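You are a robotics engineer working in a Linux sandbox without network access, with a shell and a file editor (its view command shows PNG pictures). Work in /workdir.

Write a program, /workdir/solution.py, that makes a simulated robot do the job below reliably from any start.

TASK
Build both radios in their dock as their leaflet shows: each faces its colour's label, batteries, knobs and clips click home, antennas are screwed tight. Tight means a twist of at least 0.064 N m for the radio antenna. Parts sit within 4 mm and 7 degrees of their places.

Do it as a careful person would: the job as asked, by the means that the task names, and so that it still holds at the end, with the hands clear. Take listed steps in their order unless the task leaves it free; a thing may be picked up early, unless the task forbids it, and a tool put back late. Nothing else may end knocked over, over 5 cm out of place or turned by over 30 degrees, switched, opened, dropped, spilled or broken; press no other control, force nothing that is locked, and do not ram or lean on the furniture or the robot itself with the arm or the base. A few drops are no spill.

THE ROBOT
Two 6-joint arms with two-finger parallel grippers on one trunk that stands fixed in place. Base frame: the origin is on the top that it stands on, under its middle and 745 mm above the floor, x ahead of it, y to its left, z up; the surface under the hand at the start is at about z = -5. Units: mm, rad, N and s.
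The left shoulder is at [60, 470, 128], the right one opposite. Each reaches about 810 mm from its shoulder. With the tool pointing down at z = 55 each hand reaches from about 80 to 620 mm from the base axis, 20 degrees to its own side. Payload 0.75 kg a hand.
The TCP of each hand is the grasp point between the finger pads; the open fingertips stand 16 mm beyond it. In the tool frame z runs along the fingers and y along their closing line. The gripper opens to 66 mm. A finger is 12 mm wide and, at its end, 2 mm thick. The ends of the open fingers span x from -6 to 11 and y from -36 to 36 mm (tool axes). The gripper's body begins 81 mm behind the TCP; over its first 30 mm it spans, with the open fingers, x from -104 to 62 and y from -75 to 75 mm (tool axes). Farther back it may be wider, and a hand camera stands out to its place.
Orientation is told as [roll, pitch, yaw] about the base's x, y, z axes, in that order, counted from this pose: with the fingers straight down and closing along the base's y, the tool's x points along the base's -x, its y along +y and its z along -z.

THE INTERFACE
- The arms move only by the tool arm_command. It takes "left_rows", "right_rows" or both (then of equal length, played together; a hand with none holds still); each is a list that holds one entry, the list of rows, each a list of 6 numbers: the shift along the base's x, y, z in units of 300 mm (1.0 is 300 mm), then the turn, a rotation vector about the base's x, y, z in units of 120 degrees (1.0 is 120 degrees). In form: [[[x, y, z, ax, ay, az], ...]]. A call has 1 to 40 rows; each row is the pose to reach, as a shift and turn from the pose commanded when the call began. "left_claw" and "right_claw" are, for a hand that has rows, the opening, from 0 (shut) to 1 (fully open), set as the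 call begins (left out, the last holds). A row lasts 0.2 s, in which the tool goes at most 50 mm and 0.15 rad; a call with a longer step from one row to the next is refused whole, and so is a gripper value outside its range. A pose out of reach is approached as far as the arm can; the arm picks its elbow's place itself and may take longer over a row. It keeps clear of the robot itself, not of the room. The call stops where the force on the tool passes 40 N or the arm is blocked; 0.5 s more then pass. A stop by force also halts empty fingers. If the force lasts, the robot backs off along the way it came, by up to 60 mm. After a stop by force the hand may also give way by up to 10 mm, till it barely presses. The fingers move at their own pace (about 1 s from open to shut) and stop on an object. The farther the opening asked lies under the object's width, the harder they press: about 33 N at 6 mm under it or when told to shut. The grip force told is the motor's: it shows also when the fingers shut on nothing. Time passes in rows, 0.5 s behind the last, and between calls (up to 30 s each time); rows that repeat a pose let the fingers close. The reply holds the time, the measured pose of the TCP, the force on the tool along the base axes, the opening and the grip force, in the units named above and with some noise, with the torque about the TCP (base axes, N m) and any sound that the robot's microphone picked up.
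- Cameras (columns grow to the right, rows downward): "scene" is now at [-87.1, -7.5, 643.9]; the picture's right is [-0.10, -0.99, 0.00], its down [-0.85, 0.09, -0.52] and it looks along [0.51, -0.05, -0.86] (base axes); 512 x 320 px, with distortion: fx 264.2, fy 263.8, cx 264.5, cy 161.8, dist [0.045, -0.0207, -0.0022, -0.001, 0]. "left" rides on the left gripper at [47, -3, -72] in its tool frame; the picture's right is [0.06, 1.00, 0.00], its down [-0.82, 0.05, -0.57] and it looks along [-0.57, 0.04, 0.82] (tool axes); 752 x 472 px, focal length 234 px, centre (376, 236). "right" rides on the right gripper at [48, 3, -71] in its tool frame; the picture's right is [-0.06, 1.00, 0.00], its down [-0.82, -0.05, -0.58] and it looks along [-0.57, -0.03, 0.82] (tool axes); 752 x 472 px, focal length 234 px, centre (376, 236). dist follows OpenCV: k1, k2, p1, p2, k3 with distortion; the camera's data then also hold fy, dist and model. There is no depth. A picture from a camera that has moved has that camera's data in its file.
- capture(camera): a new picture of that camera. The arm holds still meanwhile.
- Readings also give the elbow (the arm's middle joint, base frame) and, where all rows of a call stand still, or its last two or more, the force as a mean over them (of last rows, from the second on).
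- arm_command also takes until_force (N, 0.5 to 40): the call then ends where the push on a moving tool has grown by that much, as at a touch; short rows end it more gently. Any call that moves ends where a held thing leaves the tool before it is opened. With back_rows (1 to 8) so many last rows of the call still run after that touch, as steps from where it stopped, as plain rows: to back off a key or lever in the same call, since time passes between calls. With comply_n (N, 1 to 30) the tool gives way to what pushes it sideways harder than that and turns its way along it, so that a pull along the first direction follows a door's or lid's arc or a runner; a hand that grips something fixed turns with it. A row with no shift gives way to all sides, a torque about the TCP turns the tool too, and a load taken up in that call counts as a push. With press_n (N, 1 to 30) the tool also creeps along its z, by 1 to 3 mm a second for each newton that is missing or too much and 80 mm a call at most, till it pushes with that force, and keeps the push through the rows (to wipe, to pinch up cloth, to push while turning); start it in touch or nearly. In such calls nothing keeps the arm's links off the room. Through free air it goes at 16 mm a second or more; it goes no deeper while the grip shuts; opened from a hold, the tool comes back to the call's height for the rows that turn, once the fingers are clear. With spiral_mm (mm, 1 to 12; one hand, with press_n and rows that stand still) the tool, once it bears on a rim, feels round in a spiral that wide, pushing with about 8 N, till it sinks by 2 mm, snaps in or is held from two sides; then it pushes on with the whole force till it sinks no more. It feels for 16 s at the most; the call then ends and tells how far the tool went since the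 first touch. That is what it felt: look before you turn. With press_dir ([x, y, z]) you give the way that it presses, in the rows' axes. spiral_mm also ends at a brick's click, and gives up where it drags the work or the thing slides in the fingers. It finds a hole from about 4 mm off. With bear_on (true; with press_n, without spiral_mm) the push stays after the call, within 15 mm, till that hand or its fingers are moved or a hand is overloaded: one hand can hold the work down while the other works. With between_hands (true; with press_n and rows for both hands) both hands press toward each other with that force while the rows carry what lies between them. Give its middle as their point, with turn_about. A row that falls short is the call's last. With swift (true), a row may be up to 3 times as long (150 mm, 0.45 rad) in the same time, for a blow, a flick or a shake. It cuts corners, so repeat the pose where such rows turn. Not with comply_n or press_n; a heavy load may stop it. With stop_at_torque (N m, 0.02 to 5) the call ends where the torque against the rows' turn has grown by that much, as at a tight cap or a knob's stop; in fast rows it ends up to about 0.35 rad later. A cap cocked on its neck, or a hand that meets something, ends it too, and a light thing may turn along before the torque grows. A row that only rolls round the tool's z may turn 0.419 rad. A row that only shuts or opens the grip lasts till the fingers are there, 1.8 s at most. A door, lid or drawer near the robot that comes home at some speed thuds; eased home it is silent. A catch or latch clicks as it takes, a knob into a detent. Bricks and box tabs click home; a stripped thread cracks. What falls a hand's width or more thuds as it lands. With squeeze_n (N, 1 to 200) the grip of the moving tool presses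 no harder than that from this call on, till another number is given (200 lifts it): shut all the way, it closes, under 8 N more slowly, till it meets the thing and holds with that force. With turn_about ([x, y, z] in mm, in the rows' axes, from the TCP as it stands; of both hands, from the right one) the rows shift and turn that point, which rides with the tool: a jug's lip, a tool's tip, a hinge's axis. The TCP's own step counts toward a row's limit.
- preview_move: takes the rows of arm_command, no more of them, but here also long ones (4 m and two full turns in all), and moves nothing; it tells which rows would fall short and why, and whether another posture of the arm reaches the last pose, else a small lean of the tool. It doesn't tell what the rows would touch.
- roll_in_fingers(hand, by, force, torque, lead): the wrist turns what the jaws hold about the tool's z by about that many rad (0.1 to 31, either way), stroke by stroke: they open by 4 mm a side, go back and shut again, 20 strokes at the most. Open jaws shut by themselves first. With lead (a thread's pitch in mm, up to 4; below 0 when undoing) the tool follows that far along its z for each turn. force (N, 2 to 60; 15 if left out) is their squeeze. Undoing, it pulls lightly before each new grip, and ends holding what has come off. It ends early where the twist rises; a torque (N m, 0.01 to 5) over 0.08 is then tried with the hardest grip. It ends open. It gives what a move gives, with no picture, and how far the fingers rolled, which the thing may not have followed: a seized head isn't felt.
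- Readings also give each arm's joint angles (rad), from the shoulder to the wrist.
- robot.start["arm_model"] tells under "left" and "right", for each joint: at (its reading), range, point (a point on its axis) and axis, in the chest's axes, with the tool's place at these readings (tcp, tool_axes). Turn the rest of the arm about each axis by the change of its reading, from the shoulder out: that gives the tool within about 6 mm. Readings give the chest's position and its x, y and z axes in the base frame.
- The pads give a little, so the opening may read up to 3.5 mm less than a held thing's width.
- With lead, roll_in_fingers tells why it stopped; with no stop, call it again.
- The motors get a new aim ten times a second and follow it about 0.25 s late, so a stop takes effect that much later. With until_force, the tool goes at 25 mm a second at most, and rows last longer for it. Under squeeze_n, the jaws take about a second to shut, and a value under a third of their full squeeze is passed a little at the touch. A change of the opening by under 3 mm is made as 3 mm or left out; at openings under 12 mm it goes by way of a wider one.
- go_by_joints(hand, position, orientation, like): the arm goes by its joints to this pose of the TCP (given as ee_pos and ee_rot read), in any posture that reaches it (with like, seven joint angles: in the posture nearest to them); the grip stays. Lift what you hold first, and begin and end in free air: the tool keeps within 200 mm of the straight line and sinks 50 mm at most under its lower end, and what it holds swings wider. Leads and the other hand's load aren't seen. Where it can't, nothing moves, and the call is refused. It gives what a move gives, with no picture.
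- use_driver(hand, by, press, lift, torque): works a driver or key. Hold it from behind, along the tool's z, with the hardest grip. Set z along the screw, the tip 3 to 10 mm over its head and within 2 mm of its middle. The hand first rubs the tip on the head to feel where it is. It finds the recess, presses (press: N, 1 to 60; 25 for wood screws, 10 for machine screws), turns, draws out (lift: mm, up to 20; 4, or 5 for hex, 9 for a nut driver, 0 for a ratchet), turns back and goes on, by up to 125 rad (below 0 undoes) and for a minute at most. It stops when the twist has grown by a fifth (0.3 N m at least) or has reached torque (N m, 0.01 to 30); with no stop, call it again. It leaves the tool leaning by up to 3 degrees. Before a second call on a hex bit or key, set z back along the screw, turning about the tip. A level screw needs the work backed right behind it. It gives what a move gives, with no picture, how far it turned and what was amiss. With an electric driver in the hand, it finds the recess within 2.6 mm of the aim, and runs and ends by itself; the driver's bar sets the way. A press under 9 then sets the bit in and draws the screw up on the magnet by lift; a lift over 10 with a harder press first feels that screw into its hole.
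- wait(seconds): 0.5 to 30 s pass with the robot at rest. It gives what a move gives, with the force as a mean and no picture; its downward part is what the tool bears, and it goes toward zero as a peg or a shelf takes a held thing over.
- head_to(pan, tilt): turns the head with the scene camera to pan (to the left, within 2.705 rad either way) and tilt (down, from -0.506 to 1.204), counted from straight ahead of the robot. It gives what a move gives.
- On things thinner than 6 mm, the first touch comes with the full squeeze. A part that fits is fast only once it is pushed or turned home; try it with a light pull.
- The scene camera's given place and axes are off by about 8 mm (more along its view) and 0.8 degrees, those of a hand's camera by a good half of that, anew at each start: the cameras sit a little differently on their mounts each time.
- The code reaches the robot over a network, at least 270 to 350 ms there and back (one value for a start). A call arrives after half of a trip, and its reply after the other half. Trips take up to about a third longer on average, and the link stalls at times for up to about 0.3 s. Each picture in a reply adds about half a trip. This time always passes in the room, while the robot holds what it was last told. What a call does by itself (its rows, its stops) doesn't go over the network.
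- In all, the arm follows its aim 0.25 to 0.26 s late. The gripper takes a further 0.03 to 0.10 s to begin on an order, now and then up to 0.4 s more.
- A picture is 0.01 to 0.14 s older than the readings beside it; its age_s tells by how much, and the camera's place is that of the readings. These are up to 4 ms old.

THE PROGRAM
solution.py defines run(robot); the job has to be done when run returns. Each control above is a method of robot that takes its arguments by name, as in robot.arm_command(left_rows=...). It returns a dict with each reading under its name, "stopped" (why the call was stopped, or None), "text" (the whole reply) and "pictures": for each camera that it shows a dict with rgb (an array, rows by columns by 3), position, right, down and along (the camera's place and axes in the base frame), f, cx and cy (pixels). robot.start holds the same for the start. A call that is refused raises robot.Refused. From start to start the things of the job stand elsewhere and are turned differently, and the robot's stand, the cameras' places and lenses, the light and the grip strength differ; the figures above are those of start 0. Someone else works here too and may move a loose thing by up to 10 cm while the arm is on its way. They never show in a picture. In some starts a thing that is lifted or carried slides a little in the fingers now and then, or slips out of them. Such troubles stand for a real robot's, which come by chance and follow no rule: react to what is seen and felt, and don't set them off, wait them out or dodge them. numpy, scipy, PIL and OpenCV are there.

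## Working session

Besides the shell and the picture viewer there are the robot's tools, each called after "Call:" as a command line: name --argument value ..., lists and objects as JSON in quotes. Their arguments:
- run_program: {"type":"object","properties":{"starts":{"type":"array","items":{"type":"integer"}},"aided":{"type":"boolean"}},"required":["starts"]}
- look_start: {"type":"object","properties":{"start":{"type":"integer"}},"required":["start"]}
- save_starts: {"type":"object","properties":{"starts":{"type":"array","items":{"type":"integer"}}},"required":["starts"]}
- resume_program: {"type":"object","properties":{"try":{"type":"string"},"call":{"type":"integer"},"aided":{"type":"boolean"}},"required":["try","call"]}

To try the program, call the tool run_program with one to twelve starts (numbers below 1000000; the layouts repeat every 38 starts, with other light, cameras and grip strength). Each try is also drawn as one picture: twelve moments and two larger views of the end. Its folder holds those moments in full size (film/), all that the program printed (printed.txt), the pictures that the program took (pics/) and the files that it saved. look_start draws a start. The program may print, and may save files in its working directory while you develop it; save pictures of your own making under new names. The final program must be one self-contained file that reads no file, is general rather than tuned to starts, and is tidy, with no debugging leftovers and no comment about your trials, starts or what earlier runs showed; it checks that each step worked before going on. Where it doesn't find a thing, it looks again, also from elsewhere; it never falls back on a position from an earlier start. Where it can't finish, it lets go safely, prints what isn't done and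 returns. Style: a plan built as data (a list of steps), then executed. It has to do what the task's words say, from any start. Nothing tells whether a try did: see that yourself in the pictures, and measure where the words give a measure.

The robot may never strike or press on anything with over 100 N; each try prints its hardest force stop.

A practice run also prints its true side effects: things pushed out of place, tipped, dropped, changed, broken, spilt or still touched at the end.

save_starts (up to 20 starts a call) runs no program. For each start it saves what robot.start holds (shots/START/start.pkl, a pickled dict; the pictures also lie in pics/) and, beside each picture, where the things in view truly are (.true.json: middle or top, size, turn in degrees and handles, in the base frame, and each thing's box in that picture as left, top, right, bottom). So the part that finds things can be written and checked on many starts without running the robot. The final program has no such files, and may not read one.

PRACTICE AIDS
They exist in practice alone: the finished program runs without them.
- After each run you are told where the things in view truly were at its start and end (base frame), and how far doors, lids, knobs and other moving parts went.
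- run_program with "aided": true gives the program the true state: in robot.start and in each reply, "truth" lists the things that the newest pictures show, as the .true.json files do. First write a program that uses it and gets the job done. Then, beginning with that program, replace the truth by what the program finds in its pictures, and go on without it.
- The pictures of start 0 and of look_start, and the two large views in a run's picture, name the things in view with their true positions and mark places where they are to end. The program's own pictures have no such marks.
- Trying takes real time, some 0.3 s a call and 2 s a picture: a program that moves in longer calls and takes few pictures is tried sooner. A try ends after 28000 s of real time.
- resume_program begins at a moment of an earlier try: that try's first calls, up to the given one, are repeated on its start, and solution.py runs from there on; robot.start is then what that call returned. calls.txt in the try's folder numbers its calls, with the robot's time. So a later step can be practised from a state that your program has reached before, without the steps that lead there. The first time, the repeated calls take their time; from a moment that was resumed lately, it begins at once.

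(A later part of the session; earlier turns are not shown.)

```bash
cd /workdir && cat src/a_geometry.py src/b_shapes.py
```

```text
"""Builds the two radios in their dock.

Everything is reckoned in the dock's frame: the origin is under the dock's middle on the board,
x runs from the yellow to the blue label, y away from the labels and z up. Lengths are in mm.
"""
import itertools
from collections import Counter, namedtuple
from contextlib import suppress
from functools import cached_property

import cv2
import numpy as np
from scipy import ndimage
from scipy.spatial import ConvexHull
from scipy.spatial.transform import Rotation


class Setback(Exception):
    """A step did not work out; it may be tried again after another look."""


# ---------------------------------------------------------------- poses (4 x 4, also in stacks)

DEG = np.pi / 180
X, Y, Z = np.eye(3)
DICE = np.random.default_rng(0)


def length(v):
    return np.linalg.norm(v, axis=-1)


def unit(v):
    return v / np.maximum(length(v), 1e-9)[..., None]


def rot(vector):
    vector = np.array(vector, float)
    return Rotation.from_rotvec(vector.reshape(-1, 3)).as_matrix().reshape(vector.shape + (3,))


def rotvec(matrix):
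    return Rotation.from_matrix(matrix.reshape(-1, 3, 3)).as_rotvec().reshape(matrix.shape[:-1])


def pose(place=(0, 0, 0), turn=np.eye(3)):
    stack = np.broadcast_shapes(np.shape(place)[:-1], np.shape(turn)[:-2])
    result = np.zeros(stack + (4, 4))
    result[..., :3, :3], result[..., :3, 3], result[..., 3, 3] = turn, place, 1
    return result


def spin(vector):
    return pose(turn=rot(vector))


def inv(frame):
    back = frame[..., :3, :3].swapaxes(-1, -2)
    return pose(-(back @ frame[..., :3, 3:])[..., 0], back)


def carry(frame, points):
    """Points given in the frame (or in each of a stack of frames), in the outer axes."""
    shift = frame[:3, 3] if frame.ndim == 2 else frame[..., None, :3, 3]
    return np.asarray(points, float) @ frame[..., :3, :3].swapaxes(-1, -2) + shift


def moved(frame, step):
    """The frame shifted by step[:3] and turned about its own origin by step[3:], along the outer axes."""
    return pose(frame[..., :3, 3] + step[..., :3], rot(step[..., 3:]) @ frame[..., :3, :3])


def change(start, end):
    """The step with which moved() leads from start to end."""
    turn = end[..., :3, :3] @ start[..., :3, :3].swapaxes(-1, -2)
    return np.concatenate([end[..., :3, 3] - start[..., :3, 3], rotvec(turn)], -1)


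def swing(a, b):
    """The shortest turn that takes direction a to direction b."""
    axis = np.cross(a, b)
    return unit(axis) * np.arctan2(length(axis), np.dot(a, b))


def doubt(shift, turn):
    """The covariance of a step, from its spreads in mm and in degrees."""
    return np.diag(np.r_[np.ones(3) * shift, np.ones(3) * turn * DEG] ** 2)


# ---------------------------------------------------------------- solids

# Each ink is the mix of red, green and blue that is higher inside an outline than outside.
NONE, DARK, LIGHT, YELLOW, BLUE, RED, GREY = range(7)
INKS = np.array([[0, 0, 0], [-.33, -.34, -.33], [.33, .34, .33], [.5, .5, -1], [-1, 0, 1],
                 [1, -.5, -.5], [.33, .34, .33]], np.float32)


class Solid:
    """A convex piece: the hull of some corners, grown by a rounding."""

    def __init__(self, corners, ink=NONE, rounding=0.0, spacing=2.5):
        self.corners, self.ink, self.rounding, self.spacing = np.array(corners, float), ink, rounding, spacing
        hull = ConvexHull(self.corners)
        planes = hull.equations[np.unique(hull.equations.round(3) + 0.0, axis=0, return_index=True)[1]]
        self.normals, self.offsets = planes[:, :3], planes[:, 3] - rounding
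        edges = {}
        for i, near in enumerate(hull.neighbors):
            for j in near:
                one, other = hull.equations[i, :3], hull.equations[j, :3]
                if i < j and one @ other < 0.9999:
                    edges[tuple(sorted(set(hull.simplices[i]) & set(hull.simplices[j])))] = one, other
        samples = []
        for (i, j), (one, other) in sorted(edges.items()):
            a, run = self.corners[i], self.corners[j] - self.corners[i]
            count = int(length(run) / spacing + 0.73)
            samples += [(a + run * (k + .5) / count, run / count, one, other) for k in range(count)]
        self.samples = np.array(samples).reshape(-1, 4, 3)

    def distance(self, columns):
        return (self.normals @ columns + self.offsets[:, None]).max(0)

    def entry(self, eye, points):
        """At what share of the way from the eye to each point the piece begins (inf: missed)."""
        slope, height = (points - eye) @ self.normals.T, self.normals @ eye + self.offsets
        cut = -height / np.where(np.abs(slope) < 1e-9, 1e-9, slope)
        near, far = np.where(slope < 0, cut, 0).max(1), np.where(slope >= 0, cut, np.inf).min(1)
        return np.where(near < far, near, np.inf)

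    def outline(self, eye):
        """Points of the outline as seen from the eye, the way out of it at each, and the angle that each spans."""
        point, run, one, other = self.samples.transpose(1, 0, 2)
        ray = point - eye
        rim = ((ray * one).sum(1) + self.rounding) * ((ray * other).sum(1) + self.rounding) < 0
        across = np.cross(run[rim], ray[rim])
        out = unit(across) * np.sign((across * (one + other)[rim]).sum(1))[:, None]
        return point[rim] + self.rounding * out, out, length(across) / length(ray[rim]) ** 2


def box(x, y, z, ink=NONE, rounding=0.0, spacing=2.5):
    spans = [(min(span) + rounding, max(span) - rounding) for span in (x, y, z)]
    return Solid(list(itertools.product(*spans)), ink, rounding, spacing)


def lathe(x, y, rings, ink=NONE, rounding=0.0, spacing=2.0, sides=20):
    """An upright round piece; rings are (height, radius)."""
    angles = (np.arange(sides) + .5) * 2 * np.pi / sides
    low, high = rings[0][0] + rounding, rings[-1][0] - rounding
    return Solid([(x + (r - rounding) * np.cos(a), y + (r - rounding) * np.sin(a), np.clip(z, low, high))
                  for z, r in rings for a in angles], ink, rounding, spacing)


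class Shape:
    """Solids that form one rigid thing, with points spread over its edges."""

    def __init__(self, *solids):
        self.solids = solids
        rims = np.vstack([s.samples[:, 0] + s.rounding * unit(s.samples[:, 2] + s.samples[:, 3]) for s in solids])
        self.points = rims[np.unique(np.round(rims / 4.5), axis=0, return_index=True)[1]]
        self.low = np.min([s.corners.min(0) - s.rounding for s in solids], 0)
        self.high = np.max([s.corners.max(0) + s.rounding for s in solids], 0)
        self.middle, self.radius = (self.low + self.high) / 2, length(self.high - self.low) / 2

    def joined(self, other, place):
        return Shape(*self.solids, *[Solid(s.corners + place, s.ink, s.rounding, s.spacing) for s in other.solids])


class Thing:
    """A shape at a pose."""

    def __init__(self, shape, frame=np.eye(4)):
        self.shape, self.pose = shape, frame

    @property
    def middle(self):
        return carry(self.pose, self.shape.middle)

    def distance(self, points, within=np.inf):
        """How far the points are from the thing; beyond `within` a lower bound will do."""
        back, half = inv(self.pose), (self.shape.high - self.shape.low)[:, None] / 2
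        local = back[:3, :3] @ np.reshape(points, (-1, 3)).T + back[:3, 3:]
        bound = np.sqrt((np.maximum(np.abs(local - self.shape.middle[:, None]) - half, 0) ** 2).sum(0))
        near = np.flatnonzero(bound <= within)
        exact = np.min([solid.distance(local[:, near]) for solid in self.shape.solids], 0)
        bound[near] = np.where(bound[near] > 0, np.maximum(exact, bound[near]), exact)
        return bound.reshape(np.shape(points)[:-1])

    def meets(self, eye, points):
        """For each solid: which rays from the eye through the points pass near, its ink and its entry on them."""
        ray, centre = unit(points - eye), self.middle - eye
        near = np.flatnonzero(centre @ centre - np.maximum(ray @ centre, 0) ** 2 < self.shape.radius ** 2)
        if len(near):
            back = inv(self.pose)
            eye, local = carry(back, eye), carry(back, points[near])
            for solid in self.shape.solids:
                yield near, solid.ink, solid.entry(eye, local)


def in_sight(eye, point, things):
    return all(entry[0] > 1 for thing in things for _, _, entry in thing.meets(eye, point[None]))


def trace(*what):  # DEBUG
    print(*["(" + " ".join("%g" % (round(x, 1) + 0) for x in w) + ")" if isinstance(w, np.ndarray) else round(w, 2) if isinstance(w, float) else w for w in what], file=open("trace.txt", "a"))  # DEBUG


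# ---------------------------------------------------------------- the things of the job

TABLE_Z = -10.0
DOCK_TOP = 42.0
SIDES = (-1, 1)

DOCK = Thing(Shape(
    box((-100, 100), (-55, 55), (0, DOCK_TOP), DARK, 2, 4),
    box((-78, -22), (-49, -30), (42.1, 42.3), YELLOW), box((22, 78), (-49, -30), (42.1, 42.3), BLUE),
    *[box((s * 20.5, s * 79.5), (-21.5, 21.5), (42, 42.05), DARK) for s in SIDES]))
BOARD = Thing(Shape(box((-380, 380), (-110, 130), (-.6, -.5), LIGHT, 0, 8),
                    box((-379.5, 379.5), (-109.5, 129.5), (TABLE_Z, -.7), spacing=50)))
BOARD_RIM = Thing(Shape(*[box((s * 379, s * 380), (-110, 130), (TABLE_Z, 0), spacing=50) for s in SIDES],
                        *[box((-380, 380), (y - .5, y + .5), (TABLE_Z, 0), spacing=50) for y in (-110, 130)]))
STANDS = [Thing(shape, pose((s * x, y, 0))) for s in SIDES for x, y, shape in (
    (270, 70, Shape(*[box((-20, 20), (k * 9, k * 13), (0, 18), GREY, .5) for k in SIDES])),
    (325, -30, Shape(box((-12, 12), (-8, 8), (0, 62), GREY, 1))),
    (345, 70, Shape(lathe(0, 0, [(0, 12), (10, 12)], GREY))))]
FIXTURES = [DOCK, BOARD] + STANDS
SHEET = np.array([(-210, -92, 1), (210, -92, 1), (210, 43, 265), (-210, 43, 265)], float)
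LEAFLET = Shape(Solid([*SHEET - 4 * Y, (-210, 96, 0), (210, 96, 0)], spacing=50))


def body_shape(ink):
    """A radio's body, from the middle of its underside; the screen looks along -y."""
    return Shape(box((-28, 28), (-20, 2), (0, 110), ink, 4), box((-28, 28), (-8, 20), (0, 26), ink, 3.6),
                 *[box((s * 25, s * 28), (-2, 13.6), (22, 84.5), ink, .5) for s in SIDES],
                 *[lathe(x, -9, [(110, 3), (118, 3)], sides=8) for x in (-19.3, 0, 19.3)],
                 box((-22, 22), (-20.3, -20.1), (37, 102), DARK), box((-28.3, -28.1), (-15, -3), (58, 90), DARK))


BATTERY = Shape(box((-24, 24), (-8, 8), (0, 78), DARK, 2), box((-17, 17), (8.1, 8.3), (20, 50), LIGHT))
CLIP = Shape(box((-15, 15), (-10.5, 10.5), (55, 68), DARK, 1.8), box((-12, 12), (7.6, 10.5), (0, 56), DARK, .4))
GREY_KNOB = Shape(lathe(0, 0, [(0, 7.4), (22, 7.4)], GREY, 1.2, 1.2))
RED_KNOB = Shape(lathe(0, 0, [(0, 7.1), (17, 7.1)], RED, 1, 1.2))
ANTENNA = Shape(lathe(0, 0, [(0, 7.5), (46, 7.5), (55, 5.5)], DARK), lathe(0, 0, [(53, 5.5), (85, 5)], DARK, 1))


def finger_pieces(sections, side, ink=NONE, spacing=4.0):
    """Solids between cross-sections (z, x from, x to, y from, y to); y counts outward from the pad."""
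    rings = [[(x, side * y, z) for x in (x0, x1) for y in (y0, y1)] for z, x0, x1, y0, y1 in sections]
    return [Solid(a + b, ink, 0, spacing) for a, b in zip(rings, rings[1:])]


FINGER_TIP = [(16, -1.47, 8.37, 0, 1.88), (-15, -12.67, 14.62, 3.09, 15.43)]
FINGER_ROOT = [(-14, -12.67, 14.62, 2.8, 15.43), (-35, -27, 22, 4, 25), (-45, -31, 29, 5, 28),
               (-56, -31, 29, 5.5, 29), (-72, -22, 22, 5.5, 30)]
FINGERS = [Shape(*finger_pieces(FINGER_TIP, s, DARK, 1), *finger_pieces(FINGER_ROOT, s, spacing=12)) for s in SIDES]
OPEN = 66.0


def fingers_at(tool, gap):
    return [Thing(shape, tool @ pose(Y * s * gap / 2)) for s, shape in zip(SIDES, FINGERS)]


# ---------------------------------------------------------------- kinds of parts and ways to hold them

PAD_X, TIP_Z = 3.5, 16.0  # the middle of the pads and the fingers' ends, in the tool's frame
PINCH = np.array([PAD_X, 0, 12])
Grip = namedtuple("Grip", "pose width opening cost")


class Kind:
    """A kind of part; its rests are the tilts about x, in degrees, at which it can be put down."""

    def __init__(self, name, shape, ink, is_round, rests, holds):
        self.name, self.shape, self.ink, self.round, self.rests, self.grips = name, shape, ink, is_round, rests, holds
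        self.footprint = np.prod(sorted(shape.high - shape.low)[:2])


TILTS = [0, 180] + [s * t for s in SIDES for t in (15, 30, 38, 45, 52, 60, 75, 90, 105, 120, 135, 150)]


def grips(across, width, points, fits, cost=0.0, tilts=TILTS, way=-Z):
    """Tool poses in a part's frame that pinch it at these points, coming this way or tilted away from it.

    Each fit tells how far the fingertips pass the point, and how much wider than the part they open.
    """
    found = []
    for (k, point), tilt, (n, (depth, play)), s in itertools.product(enumerate(points), tilts, enumerate(fits), SIDES):
        along = rot(across * tilt * DEG) @ way
        turn = np.stack([np.cross(s * across, along), s * across, along], 1)
        tool = pose(point - turn @ (PAD_X, 0, TIP_Z - depth), turn)
        found.append(Grip(tool, width, min(width + play, OPEN), cost + .5 * k + 1.5 * n))
    return found


DEEP, SHALLOW = [(7, 12), (3, 12), (2, 6)], [(6, 12), (3, 12), (.5, 12), (.5, 6)]
BODY_GRIPS = (grips(Y, 22, [(0, -9, 94), (0, -9, 60), (0, -9, 103)], [(18, 12), (7, 12)])
              + grips(X, 56, [(0, -9, 97), (0, -7, 50), (0, 0, 16)], [(6, 12)], 1))
YELLOW_BODY = Kind("yellow body", body_shape(YELLOW), YELLOW, False, (0, 96, -90), BODY_GRIPS)
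BLUE_BODY = Kind("blue body", body_shape(BLUE), BLUE, False, (0, 96, -90), BODY_GRIPS)
BATTERIES = Kind("battery", BATTERY, DARK, False, (0, 90, -90),
                 grips(X, 48, [(0, 0, 66), (0, 0, 39), (0, 0, 10)], DEEP) + grips(Y, 16, [(0, 0, 64)], DEEP[:1], 1)
                 + grips(X, 48, [(0, 3.5, 72), (0, 5.5, 72)], DEEP[:2], 0, [0]))
CLIPS = Kind("clip", CLIP, DARK, False, (72, -90),
             grips(X, 30, [(0, 0, 61.5), (0, 5, 61.5)], [(13, 12)] + DEEP) + grips(Y, 21, [(0, 0, 61.5)], DEEP[:1], 1)
             + grips(X, 24, [(0, 9, 38), (0, 9, 20)], SHALLOW[1::2], 4, [s * t for s in SIDES for t in (45, 70, 95)]))
GREY_KNOBS = Kind("grey knob", GREY_KNOB, GREY, True, (0, 90, -90),
                  grips(X, 14.8, [(0, 0, 11), (0, 0, 15)], SHALLOW) + grips(Z, 22, [(0, 0, 11)], SHALLOW, 1, [0], -Y))
RED_KNOBS = Kind("red knob", RED_KNOB, RED, True, (0, 90, -90),
                 grips(X, 14.2, [(0, 0, 10)], SHALLOW) + grips(Z, 17, [(0, 0, 8.5)], SHALLOW, 1, [0], -Y))
ANTENNAS = Kind("antenna", ANTENNA, DARK, True, (0, 90, -90), grips(X, 15, [(0, 0, 38)], SHALLOW))
KNOBS = GREY_KNOBS, RED_KNOBS


class Part(Thing):
    """A thing to be built in, with the views that show it where it is now."""

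    def __init__(self, kind, frame, views=()):
        super().__init__(kind.shape, frame)
        self.kind, self.views, self.doubtful = kind, list(views), False

    def flip(self, axis):
        self.pose = self.pose @ pose(self.shape.middle, rot(axis * np.pi)) @ pose(-self.shape.middle)
        return self
```

```bash
cd /workdir && cat src/c_vision.py src/d_arm.py
```

```text
# ---------------------------------------------------------------- pictures and outlines

def camera_pose(picture):
    turn = np.stack([picture["right"], picture["down"], picture["along"]], 1)
    return pose(picture["position"], rot(rotvec(turn)))


def sample(image, pixels, smooth=True, outside=None):
    """The image's values at these pixels (an array of any shape whose last axis is column, row)."""
    flat = pixels.reshape(-1, 2).astype(np.float32)
    rows = np.pad(flat, ((0, 1024 - len(flat) % 1024), (0, 0))).reshape(-1, 1024, 2)
    border = dict(borderMode=cv2.BORDER_REPLICATE) if outside is None else dict(borderValue=(outside,) * 4)
    values = cv2.remap(image, np.clip(rows, -9, 9999), None, int(smooth), **border)
    return values.reshape((-1,) + image.shape[2:])[:len(flat)].reshape(pixels.shape[:-1] + image.shape[2:])


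class View:
    """A picture without distortion, and the pose of the camera that took it."""

    def __init__(self, picture, frame):
        self.rgb, self.f, self.pose = np.ascontiguousarray(picture["rgb"], np.uint8), picture["f"], frame
        self.centre = np.array([picture["cx"], picture["cy"]]) - .5
        if "dist" in picture:
            lens = np.array([[self.f, 0, self.centre[0]], [0, picture["fy"], self.centre[1]], [0, 0, 1]])
            plain = lens.copy()
            plain[1, 1] = self.f
            self.rgb = cv2.undistort(self.rgb, lens, np.array(picture["dist"], float), None, plain)
        self.blind, self.blurred = np.zeros(self.rgb.shape[:2], np.uint8), {}

    @property
    def eye(self):
        return self.pose[:3, 3]

    def project(self, points):
        local = carry(inv(self.pose), points)
        return self.f * local[..., :2] / np.maximum(local[..., 2:], 1e-3) + self.centre

    def on_level(self, pixels, height):
        """Where the rays of these pixels meet the level plane at that height."""
        rays = np.c_[(pixels - self.centre) / self.f, np.ones(len(pixels))] @ self.pose[:3, :3].T
        return self.eye + rays * (height - self.eye[2]) / rays[:, 2:]

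    def shows(self, points):
        return sample(self.blind, self.project(points), False, 1) == 0

    def cover(self, things, margin=0):
        """The mask of the pixels that the things take up, widened by a margin."""
        mask = np.zeros_like(self.blind)
        for thing in things:
            eye = carry(inv(thing.pose), self.eye)
            for solid in thing.shape.solids:
                points = carry(thing.pose, np.vstack([solid.corners, solid.outline(eye)[0]]))
                points = points[(points - self.eye) @ self.pose[:3, 2] > 5]
                if len(points) > 2:
                    corners = cv2.convexHull(np.round(self.project(points) * 4).astype(np.int32))
                    cv2.fillConvexPoly(mask, corners, 1, shift=2)
        return cv2.dilate(mask, np.ones((2 * margin + 1,) * 2, np.uint8))

    def outline(self, thing, others=()):
        """The visible points of a thing's outline, the way out of it at each, their inks and their weights."""
        eye, solids = carry(inv(thing.pose), self.eye), thing.shape.solids
        rims = {k: solid.outline(eye) for k, solid in enumerate(solids) if solid.ink != NONE}
        owner = np.concatenate([np.full(len(rim[0]), k) for k, rim in rims.items()])
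        points, out, spans = (np.concatenate(column) for column in zip(*rims.values()))
        points, out = carry(thing.pose, points), out @ thing.pose[:3, :3].T
        inks = np.array([solid.ink for solid in solids])[owner]
        is_print = np.array([np.ptp(solid.corners, axis=0).min() < .3 for solid in solids])[owner]
        beside, first, behind = points + out * np.where(is_print, 0, .3)[:, None], np.full(len(inks), np.inf), 0 * inks
        for other in dict.fromkeys([thing, *others]):
            for k, (near, ink, entry) in enumerate(other.meets(self.eye, beside)):
                closer = (entry < first[near]) & ((other is not thing) | (owner[near] != k))
                first[near[closer]], behind[near[closer]] = entry[closer], ink
        seen = self.shows(points) & (first > .998)
        weight = np.minimum(spans * self.f / 3, 2) * np.where((behind == inks) & ~is_print, .2, 1)
        return points[seen], out[seen], inks[seen], weight[seen]

    def outlines(self, things, others=()):
        return [np.concatenate(column) for column in zip(*[self.outline(t, [*things, *others]) for t in things])]

    def contrast(self, pixels, out, inks, blur):
        """How well (-1 to 1) the picture, blurred by so many pixels, shows outline points at these pixels."""
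        if blur not in self.blurred:
            self.blurred[blur] = cv2.GaussianBlur(self.rgb, (0, 0), blur * .6)
        normal, seen = unit((out @ self.pose[:3, :3])[:, :2]), sample(self.blind, pixels, False, 1) == 0
        if GREY in inks:
            return self.relief(pixels, normal) * seen
        inner, outer = (sample(self.blurred[blur], pixels + s * blur * normal).astype(np.float32) for s in SIDES)
        drop = np.einsum("...ij,ij->...i", inner - outer, INKS[inks]) / ((inner + outer) @ INKS[LIGHT] / 2 + 15)
        return np.tanh(2.5 * drop) * seen

    def relief(self, pixels, normal):
        """The contrast of a grey knob: it has a sharp rim, a shadow all round and an even tone."""
        far_in, inner, outer, shade, far_out, clear = (sample(self.tone, pixels + k * normal) for k in (-3, -1, 1, 2, 3, 6))
        middle = sample(self.tone, (pixels + 2 * pixels.mean(-2, keepdims=True)) / 3).mean(-1, keepdims=True)
        sharp = np.tanh(60 * np.abs(inner - outer - (far_in - far_out) / 3))
        return .67 * sharp + .33 * np.tanh(80 * (clear - shade)) - .3 * (np.abs(far_in - middle) > .4)

    @cached_property
    def tone(self):
        return np.log(cv2.GaussianBlur(self.rgb @ INKS[LIGHT], (0, 0), .7) + 15)

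    @cached_property
    def white(self):
        """The colour of the bright ground."""
        return np.median(self.rgb[self.tone >= np.percentile(self.tone[self.blind == 0], 70)], 0).astype(np.float32)

    def edges(self, points, out, inks, reach):
        """The picture's edges across each outline point: how many pixels beyond it, and how clear (0 to 1)."""
        normal = unit((out @ self.pose[:3, :3])[:, :2])[:, None]
        steps = np.arange(-reach - 2, reach + 2.1, .5)
        pixels = self.project(points)[:, None] + normal * steps[:, None]
        colours = np.mean([sample(self.rgb, pixels + n * normal[..., ::-1] * (-1, 1)) for n in (-1, 0, 1)], 0, np.float32)
        fall, light = colours[:, 1:-5] - colours[:, 5:-1], colours @ INKS[LIGHT]
        drop = (fall @ INKS[inks][..., None])[..., 0]
        drop[inks == GREY] = 1.5 * length(fall[inks == GREY])
        before, at, after = drop[:, :-2], drop[:, 1:-1], drop[:, 2:]
        peak = (at >= before) & (at > after) & (sample(self.blind, pixels[:, 4:-4], False, 1) == 0)
        offsets = steps[4:-4] + np.clip((before - after) / np.minimum(before - 2 * at + after, -1e-6), -1, 1) / 4
        glare = .9 * (light[:, 8:] - light[:, :-8]) / (light[:, 8:] + light[:, :-8] + 1)  # light spreads into dark
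        return offsets + glare, peak * np.tanh(np.maximum(at / (light[:, 4:-4] + 15) - .04, 0) / .25)

    def gains(self, points, out, pivot):
        """By how many pixels each outline point moves outward with a step about the pivot."""
        depth = (points - self.eye) @ self.pose[:3, 2]
        gain = out * (self.f / depth / length((out @ self.pose[:3, :3])[:, :2]))[:, None]
        return np.c_[gain, np.cross(points - pivot, gain)]

    def pull(self, outline, pivot, reach):
        """Normal equations (6 x 7) for the step about the pivot that lays an outline on the picture's edges."""
        points, out, inks, weight = outline
        if not len(points):
            return np.zeros((6, 7))
        offsets, clear = self.edges(points, out, inks, reach)
        best = np.arange(len(points)), (clear * np.exp(-.5 * (offsets / reach) ** 2)).argmax(1)
        rows, scale = self.gains(points, out, pivot), max(reach / 3.5, .6)
        weight = weight * clear[best] / (1 + (offsets[best] / scale) ** 2) ** 2 / (2 * scale) ** 2
        return (rows * weight[:, None]).T @ np.c_[rows, offsets[best]]

    def ballot(self, outline, pivot, reach):
        """A function that tells, for many steps about the pivot, how much of the outline comes to lie on edges."""
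        points, out, inks, weight = outline
        clear, rows = self.edges(points, out, inks, reach)[1] ** .7, self.gains(points, out, pivot)

        def count(steps, slack):
            bell = -np.linspace(-1, 1, int(4 * slack) + 1) ** 2
            table = np.pad(ndimage.grey_dilation(clear, structure=bell[None]), ((0, 0), (1, 1)), constant_values=.1)
            cells = np.clip((2 * (steps @ rows.T + reach) + 1.5).astype(int), 0, table.shape[1] - 1)
            return table[np.arange(len(rows)), cells] @ weight

        return count

    def support(self, outline):
        """How much of the outline lies on an edge of the picture, and how much there is of it."""
        *marks, weight = outline
        if not len(weight):
            return np.zeros(2)
        offsets, clear = self.edges(*marks, 2)
        return np.array([weight @ (np.clip(1.8 - np.abs(offsets), 0, 1) * (clear > .1)).max(1), weight.sum()])


def share_of(support):
    return support[0] / max(support[1], 5)


def settle(frame, pull, reaches, spread, prior=None):
    """Moves a pose onto the pictures' edges; pull(pose, reach) gives the normal equations."""
    prior, stiffness = frame if prior is None else prior, np.linalg.inv(spread)
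    for reach in reaches:
        system = pull(frame, reach)
        frame = moved(frame, np.linalg.solve(system[:, :6] + stiffness, system[:, 6] + stiffness @ change(frame, prior)))
    return frame


def hunt(frame, spread, merit, rounds, count=400):
    """Random search that narrows in on the pose of highest merit(poses, round)."""
    mean = np.zeros(6)
    for stage in rounds:
        steps = mean + DICE.standard_normal((count, 6)) @ np.linalg.cholesky(spread + doubt(.01, .001)).T
        best = steps[np.argsort(-merit(moved(frame, steps), stage))[:count // 16]]
        mean, spread = best.mean(0), 1.2 * np.cov(best.T) + .05 * spread
    return moved(frame, mean)


def fixture_pull(view, others, reach):
    system = view.pull(view.outlines(FIXTURES, others), view.eye, reach)
    system[:, 6] *= -1
    return system


def locate_camera(view, spread, others=()):
    """Finds a view's pose from the dock and the board; returns the share of their outline that fits."""
    prior = view.pose
    points, out, inks, _ = view.outlines([DOCK, BOARD], others)
    chosen = DICE.permutation(np.flatnonzero(length(points - view.eye) < 2 * view.eye[2] + 100))[:400]
    if len(chosen) < 20:
        return 0.0
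    points, out, inks = points[chosen], out[chosen], inks[chosen]

    def seen_from(frames):
        return view.project(carry(prior @ inv(frames), points))

    def merit(frames, blur):
        return view.contrast(seen_from(frames), out, inks, blur).mean(1)

    def pull(frame, reach):
        view.pose = frame
        return fixture_pull(view, others, reach)

    scatter = np.median(length(seen_from(moved(prior, DICE.multivariate_normal(np.zeros(6), spread, 30))).std(0)))
    start = hunt(prior, spread, merit, (7, 7, 5, 5, 4, 3, 2), 600) if scatter > 2.5 else prior
    view.pose = settle(start, pull, (7, 5, 3, 2, 2) if scatter > 1 else (5, 3, 2), spread, prior)
    return share_of(view.support(view.outlines([DOCK, BOARD], others)))


# ---------------------------------------------------------------- an arm

UPPER_ARM, FOREARM, HAND = np.array([59.55, 0, 300]), 300.0, 199.7
EASY_SPAN = 584.0  # from shoulder to wrist
LOWEST = np.array([-3.0, -1.7, .47, -2.6, .3, -2.97])
HIGHEST = np.array([3.0, 1.17, 2.95, 2.6, 2.1, 2.97])
SAG = np.array([0, -.017, -.007, 0, 0, 0])  # by how much a joint's aim has to lead it against gravity
FRICTION = np.array([.002, .010, .005, .0025, .003, .002])  # and against friction, either way
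STIFFNESS = np.array([43, 265, 227, 10, 37, 10]) * 1000.0  # N mm per rad
DOWN = np.diag([-1.0, 1, -1])


def links(joints):
    """Elbow and tool pose, seen from the shoulder."""
    q = np.moveaxis(np.asarray(joints), -1, 0)[..., None]
    waist = rot(Z * q[0])
    elbow, forearm = waist @ rot(Y * q[1]) @ UPPER_ARM, waist @ rot(Y * (q[1] + q[2]))
    hand = forearm @ rot(Z * q[3]) @ rot(Y * q[4]) @ rot(Z * q[5])
    return elbow, pose(elbow + forearm[..., 2] * FOREARM + hand[..., 2] * HAND, hand)


def joints_for(tool):
    """The joint angles for a tool pose seen from the shoulder; out of reach, the elbow comes out straight."""
    x, y, z = np.moveaxis(tool[..., :3, 3] - tool[..., :3, 2] * HAND, -1, 0)
    span, upper, crank = np.sqrt(x * x + y * y + z * z), length(UPPER_ARM), np.arctan2(UPPER_ARM[0], UPPER_ARM[2])
    waist = np.arctan2(y, x)
    lean = np.arctan2(np.hypot(x, y), z)
    lean -= np.arccos(np.clip((upper ** 2 + span ** 2 - FOREARM ** 2) / (2 * upper * span), -1, 1))
    bend = np.arccos(np.clip((span ** 2 - upper ** 2 - FOREARM ** 2) / (2 * upper * FOREARM), -1, 1))
    m = (rot(Z * waist[..., None]) @ rot(Y * (lean + bend)[..., None])).swapaxes(-1, -2) @ tool[..., :3, :3]
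    return np.stack([waist, lean - crank, bend + crank, np.arctan2(m[..., 1, 2], m[..., 0, 2]),
                     np.arccos(np.clip(m[..., 2, 2], -1, 1)), np.arctan2(m[..., 2, 1], -m[..., 2, 0])], -1)


def within_limits(joints):
    bracket_free = (joints[..., 4] < 1.8) | (np.abs(joints[..., 5]) < 2.1)
    return ((joints > LOWEST) & (joints < HIGHEST)).all(-1) & bracket_free


class Calibration:
    """Learns from the hand's pictures where the shoulder, the joints' zeros and the camera truly are."""

    LOOSE = np.r_[[12] * 3, [1.2 * DEG] * 3, np.array([.1, 1, 1, 4, 2, 2]) * DEG, [4] * 3, [.7 * DEG] * 3]
    NOISE = doubt(.35, .08)

    def __init__(self, shoulder, mount):
        self.nominal = shoulder, mount
        self.errors, self.spread = np.zeros(18), np.diag(self.LOOSE ** 2)
        self.sightings, self.finger_sighting = [], None

    def shoulder(self, errors=None):
        return moved(self.nominal[0], (self.errors if errors is None else errors)[..., :6])

    def mount(self, errors=None):
        return moved(self.nominal[1], (self.errors if errors is None else errors)[..., 12:])

    def tool(self, joints, errors=None):
        errors = self.errors if errors is None else errors
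        return self.shoulder(errors) @ links(joints + errors[..., 6:12])[1]

    def elbow(self, joints):
        return carry(self.shoulder(), links(joints + self.errors[6:12])[0])

    def camera(self, joints, errors=None):
        return self.tool(joints, errors) @ self.mount(errors)

    def joints(self, tool):
        return joints_for(inv(self.shoulder()) @ tool) - self.errors[6:12]

    def slopes(self, model):
        """How a pose that depends on the errors changes with each of them (... x 6 x 18)."""
        trials = self.errors + np.diag(self.LOOSE) * 1e-3
        here = model(self.errors)
        steps = change(here, model(trials.reshape((18,) + (1,) * (here.ndim - 2) + (18,))))
        return np.moveaxis(steps, 0, -1) / (self.LOOSE * 1e-3)

    def camera_doubt(self, joints):
        slopes = self.slopes(lambda errors: self.camera(joints, errors))
        return slopes @ self.spread @ slopes.T + self.NOISE

    def add(self, joints, camera, system):
        """Takes in that the camera was found at that pose, with the normal equations that held it there."""
        self.sightings.append((joints, camera, np.linalg.solve(np.eye(6) + system[:, :6] @ self.NOISE, system)))
        self.solve()

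    def add_fingers(self, mount, system):
        self.finger_sighting = mount, np.linalg.solve(np.eye(6) + system[:, :6] @ doubt(.15, .03), system)
        self.solve()

    def solve(self):
        joints, cameras, systems = (np.array(column) for column in zip(*self.sightings))
        terms = [(lambda errors: self.camera(joints, errors), cameras, systems)]
        if self.finger_sighting:
            terms.append((lambda errors: self.mount(errors) @ np.eye(4)[None], *(a[None] for a in self.finger_sighting)))
        for robust in (0, 1, 1):
            matrix, vector = np.diag(self.LOOSE ** -2.0), -self.errors / self.LOOSE ** 2
            for model, found, system in terms:
                miss, slopes = change(found, model(self.errors))[..., None], self.slopes(model)
                strain = system[..., :6] @ miss
                trusted = slopes.swapaxes(1, 2) / (1 + robust * (miss * strain).sum(1) / 20)[..., None]
                matrix += (trusted @ system[..., :6] @ slopes).sum(0)
                vector += (trusted @ (system[..., 6:] - strain)).sum(0)[:, 0]
            self.spread = np.linalg.inv(matrix)
            self.errors = self.errors + self.spread @ vector


class Arm:
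    """One arm: its readings, its moves in the dock's frame and its camera."""

    def __init__(self, robot, side):
        self.robot, self.side, self.name = robot, side, "left" if side < 0 else "right"
        self.shoulder = pose((60, -470 * side, 128))
        self.clicks = 0  # snaps heard, less the pops of what came loose again
        self.read(robot.start)
        self.lead = np.clip(0, SAG - FRICTION, SAG + FRICTION)  # of each joint's aim over the joint
        self.mount = inv(self.shoulder @ links(self.joints)[1]) @ camera_pose(robot.start["pictures"][self.name])
        self.rest = joints_for(pose((210, 0, 170), DOWN))
        self.model = self.base = self.load = self.grasp = None

    def read(self, reply):
        turn = Rotation.from_euler("xyz", reply[self.name + "_ee_rot"]).as_matrix() @ DOWN
        self.joints = joints_for(inv(self.shoulder) @ pose(reply[self.name + "_ee_pos"], turn))
        self.gap, self.force = reply[self.name + "_finger_gap"], np.array(reply[self.name + "_wrist_force"])
        self.twist = -turn[:, 2] @ reply[self.name + "_moment"]
        heard = str(reply.get("heard"))
        self.clicks += heard.count("snap") - heard.count("pop")
        return reply

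    @property
    def tool(self):
        return self.model.tool(self.joints)

    def eased(self, tool):
        """The tool pose, leaned toward the shoulder about its fingertips where the arm would else be stretched."""
        outward = tool[..., :3, 3] - self.model.shoulder()[:3, 3]
        lean = np.clip((length(outward - tool[..., :3, 2] * HAND) - EASY_SPAN) / (.85 * HAND), 0, .4)
        step = np.concatenate([0 * outward, unit(np.cross(outward, Z)) * lean[..., None]], -1)
        return moved(tool @ pose(PINCH), step) @ pose(-PINCH)

    def command(self, rows, gap=None, **options):
        """Plays the rows; returns why they were stopped, or None."""
        if gap is not None:
            options[self.name + "_claw"] = float(np.clip(gap / OPEN, 0, 1))
        try:
            return self.read(self.robot.arm_command(**{self.name + "_rows": [rows.tolist()]}, **options))["stopped"]
        except self.robot.Refused as refusal:
            raise Setback(str(refusal)) from refusal

    def follow(self, path, gap=None, dwell=1, push=None):
        """Goes through these joint angles, one a row, aiming ahead of each joint by what it trails.

        A move that is to end in touch has a push: so many newtons are to bear straight down at its end.
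        """
        steps = np.diff([self.joints, *path], axis=0)
        aims = path + SAG + FRICTION * np.sign(steps) * (np.abs(steps) > 5e-4)
        if push:
            levers = (links(path[-1])[1][2, 3] - links(path[-1] + 1e-3 * np.eye(6))[1][:, 2, 3]) / 1e-3
            aims += np.linspace(.5, 1, len(aims) + 1)[1:, None] * push * levers / STIFFNESS
        aims = np.vstack([aims] + [aims[-1]] * dwell)
        for batch in np.split(aims, range(40, len(aims), 40)):
            rows = change(links(self.joints + self.lead)[1], links(batch)[1]) / np.repeat([300, 120 * DEG], 3)
            stopped = self.command(rows, gap)
            self.lead = np.clip(0 if stopped else batch[-1] - self.joints, SAG - FRICTION, SAG + FRICTION)
            if stopped and push is None:
                raise Setback("the %s arm was %s" % (self.name, stopped))
            if stopped:
                return
        sliding = np.abs(steps[-2:].sum(0)) > 2 * FRICTION + .005
        self.lead = np.where(sliding, aims[-1] - path[-1], self.lead) if push is None else aims[-1] - self.joints

    def paced(self, corners, speed=34.0):
        """Rows along straight pieces between joint angles, gathering and losing speed gently."""
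        corners = [self.joints, *corners]
        fine = np.vstack([np.linspace(a, b, 40) for a, b in zip(corners, corners[1:])])
        steps = change(links(fine[:-1])[1], links(fine[1:])[1])
        cost = np.max([length(steps[:, :3]) / speed, length(steps[:, 3:]) / .115, np.abs(np.diff(fine, axis=0)).max(1) / .16], 0)
        way = np.r_[0, np.cumsum(cost + 1e-9)]
        count = int(way[-1] + 1.9)
        pace = np.minimum(1, .55 * np.minimum(np.arange(count) + 1, count - np.arange(count)))
        marks = np.cumsum(pace) / pace.sum() * way[-1]
        return np.stack([np.interp(marks, way, column) for column in fine.T], 1)

    def line(self, goal, start=None):
        """Joint angles along the straight line of the tool to a pose."""
        start = self.tool if start is None else start
        step = change(start, goal)
        count = int(max(length(step[:3]) / 8, length(step[3:]) / .08)) + 1
        return self.model.joints(moved(start, np.linspace(0, 1, count + 1)[1:, None] * step))

    def slide(self, goal, speed=12.0, **options):
        return self.follow(self.paced(self.line(goal), speed), **options)

    def trim(self, goal, point, within=.7, height=1.5):
        """Brings a point of the tool to where the goal has it; the outer joints, which stick least, do the last bit."""
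        target, outer = carry(goal, point), np.eye(6)[2:5]
        for _ in range(6):
            miss = target - carry(self.tool, point)
            if length(miss[:2]) > 3.5 or length(change(self.tool, goal)[3:]) > 1.5 * DEG:
                self.slide(goal)
            elif length(miss[:2]) > within or abs(miss[2]) > height:
                slopes = (carry(self.model.tool(self.joints + 1e-3 * outer), [point])[:, 0] - target + miss) / 1e-3
                used = slice(0 if abs(miss[2]) > .7 * height or abs(goal[2, 2]) < .9 else 1, 3)
                weight = np.array([1, 1, .5])
                step = np.linalg.lstsq((slopes[used] * weight).T, miss * weight, rcond=.1)[0] @ outer[used]
                self.follow([self.joints + .8 * step])
            else:
                break
        _ > 3 and trace("trim", _, target - carry(self.tool, point), change(self.tool, goal)[3:] / DEG)  # DEBUG

    def roll(self, angle, pace, **options):
        """Turns the hand about its own axis, by so many rad a row."""
        axis, count = links(self.joints + self.lead)[1][:3, 2], int(abs(angle) / pace) + 1
        turns = rotvec(rot(np.minimum(np.arange(1, count + 3) / count, 1)[:, None] * angle * axis))
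        return self.command(np.c_[0 * turns, turns / (120 * DEG)], **options)

    def grip(self, gap, **options):
        self.command(np.zeros((2, 6)), gap, **options)

    def capture(self):
        """A view from the hand's camera at the pose that the calibration expects."""
        picture = self.robot.capture(camera=self.name)["pictures"][self.name]
        view = View(picture, self.model.camera(self.joints))
        view.blind = view.cover(fingers_at(self.tool, self.gap), 4 if self.model.finger_sighting else 14)
        view.arm, view.joints = self, self.joints
        return view
```

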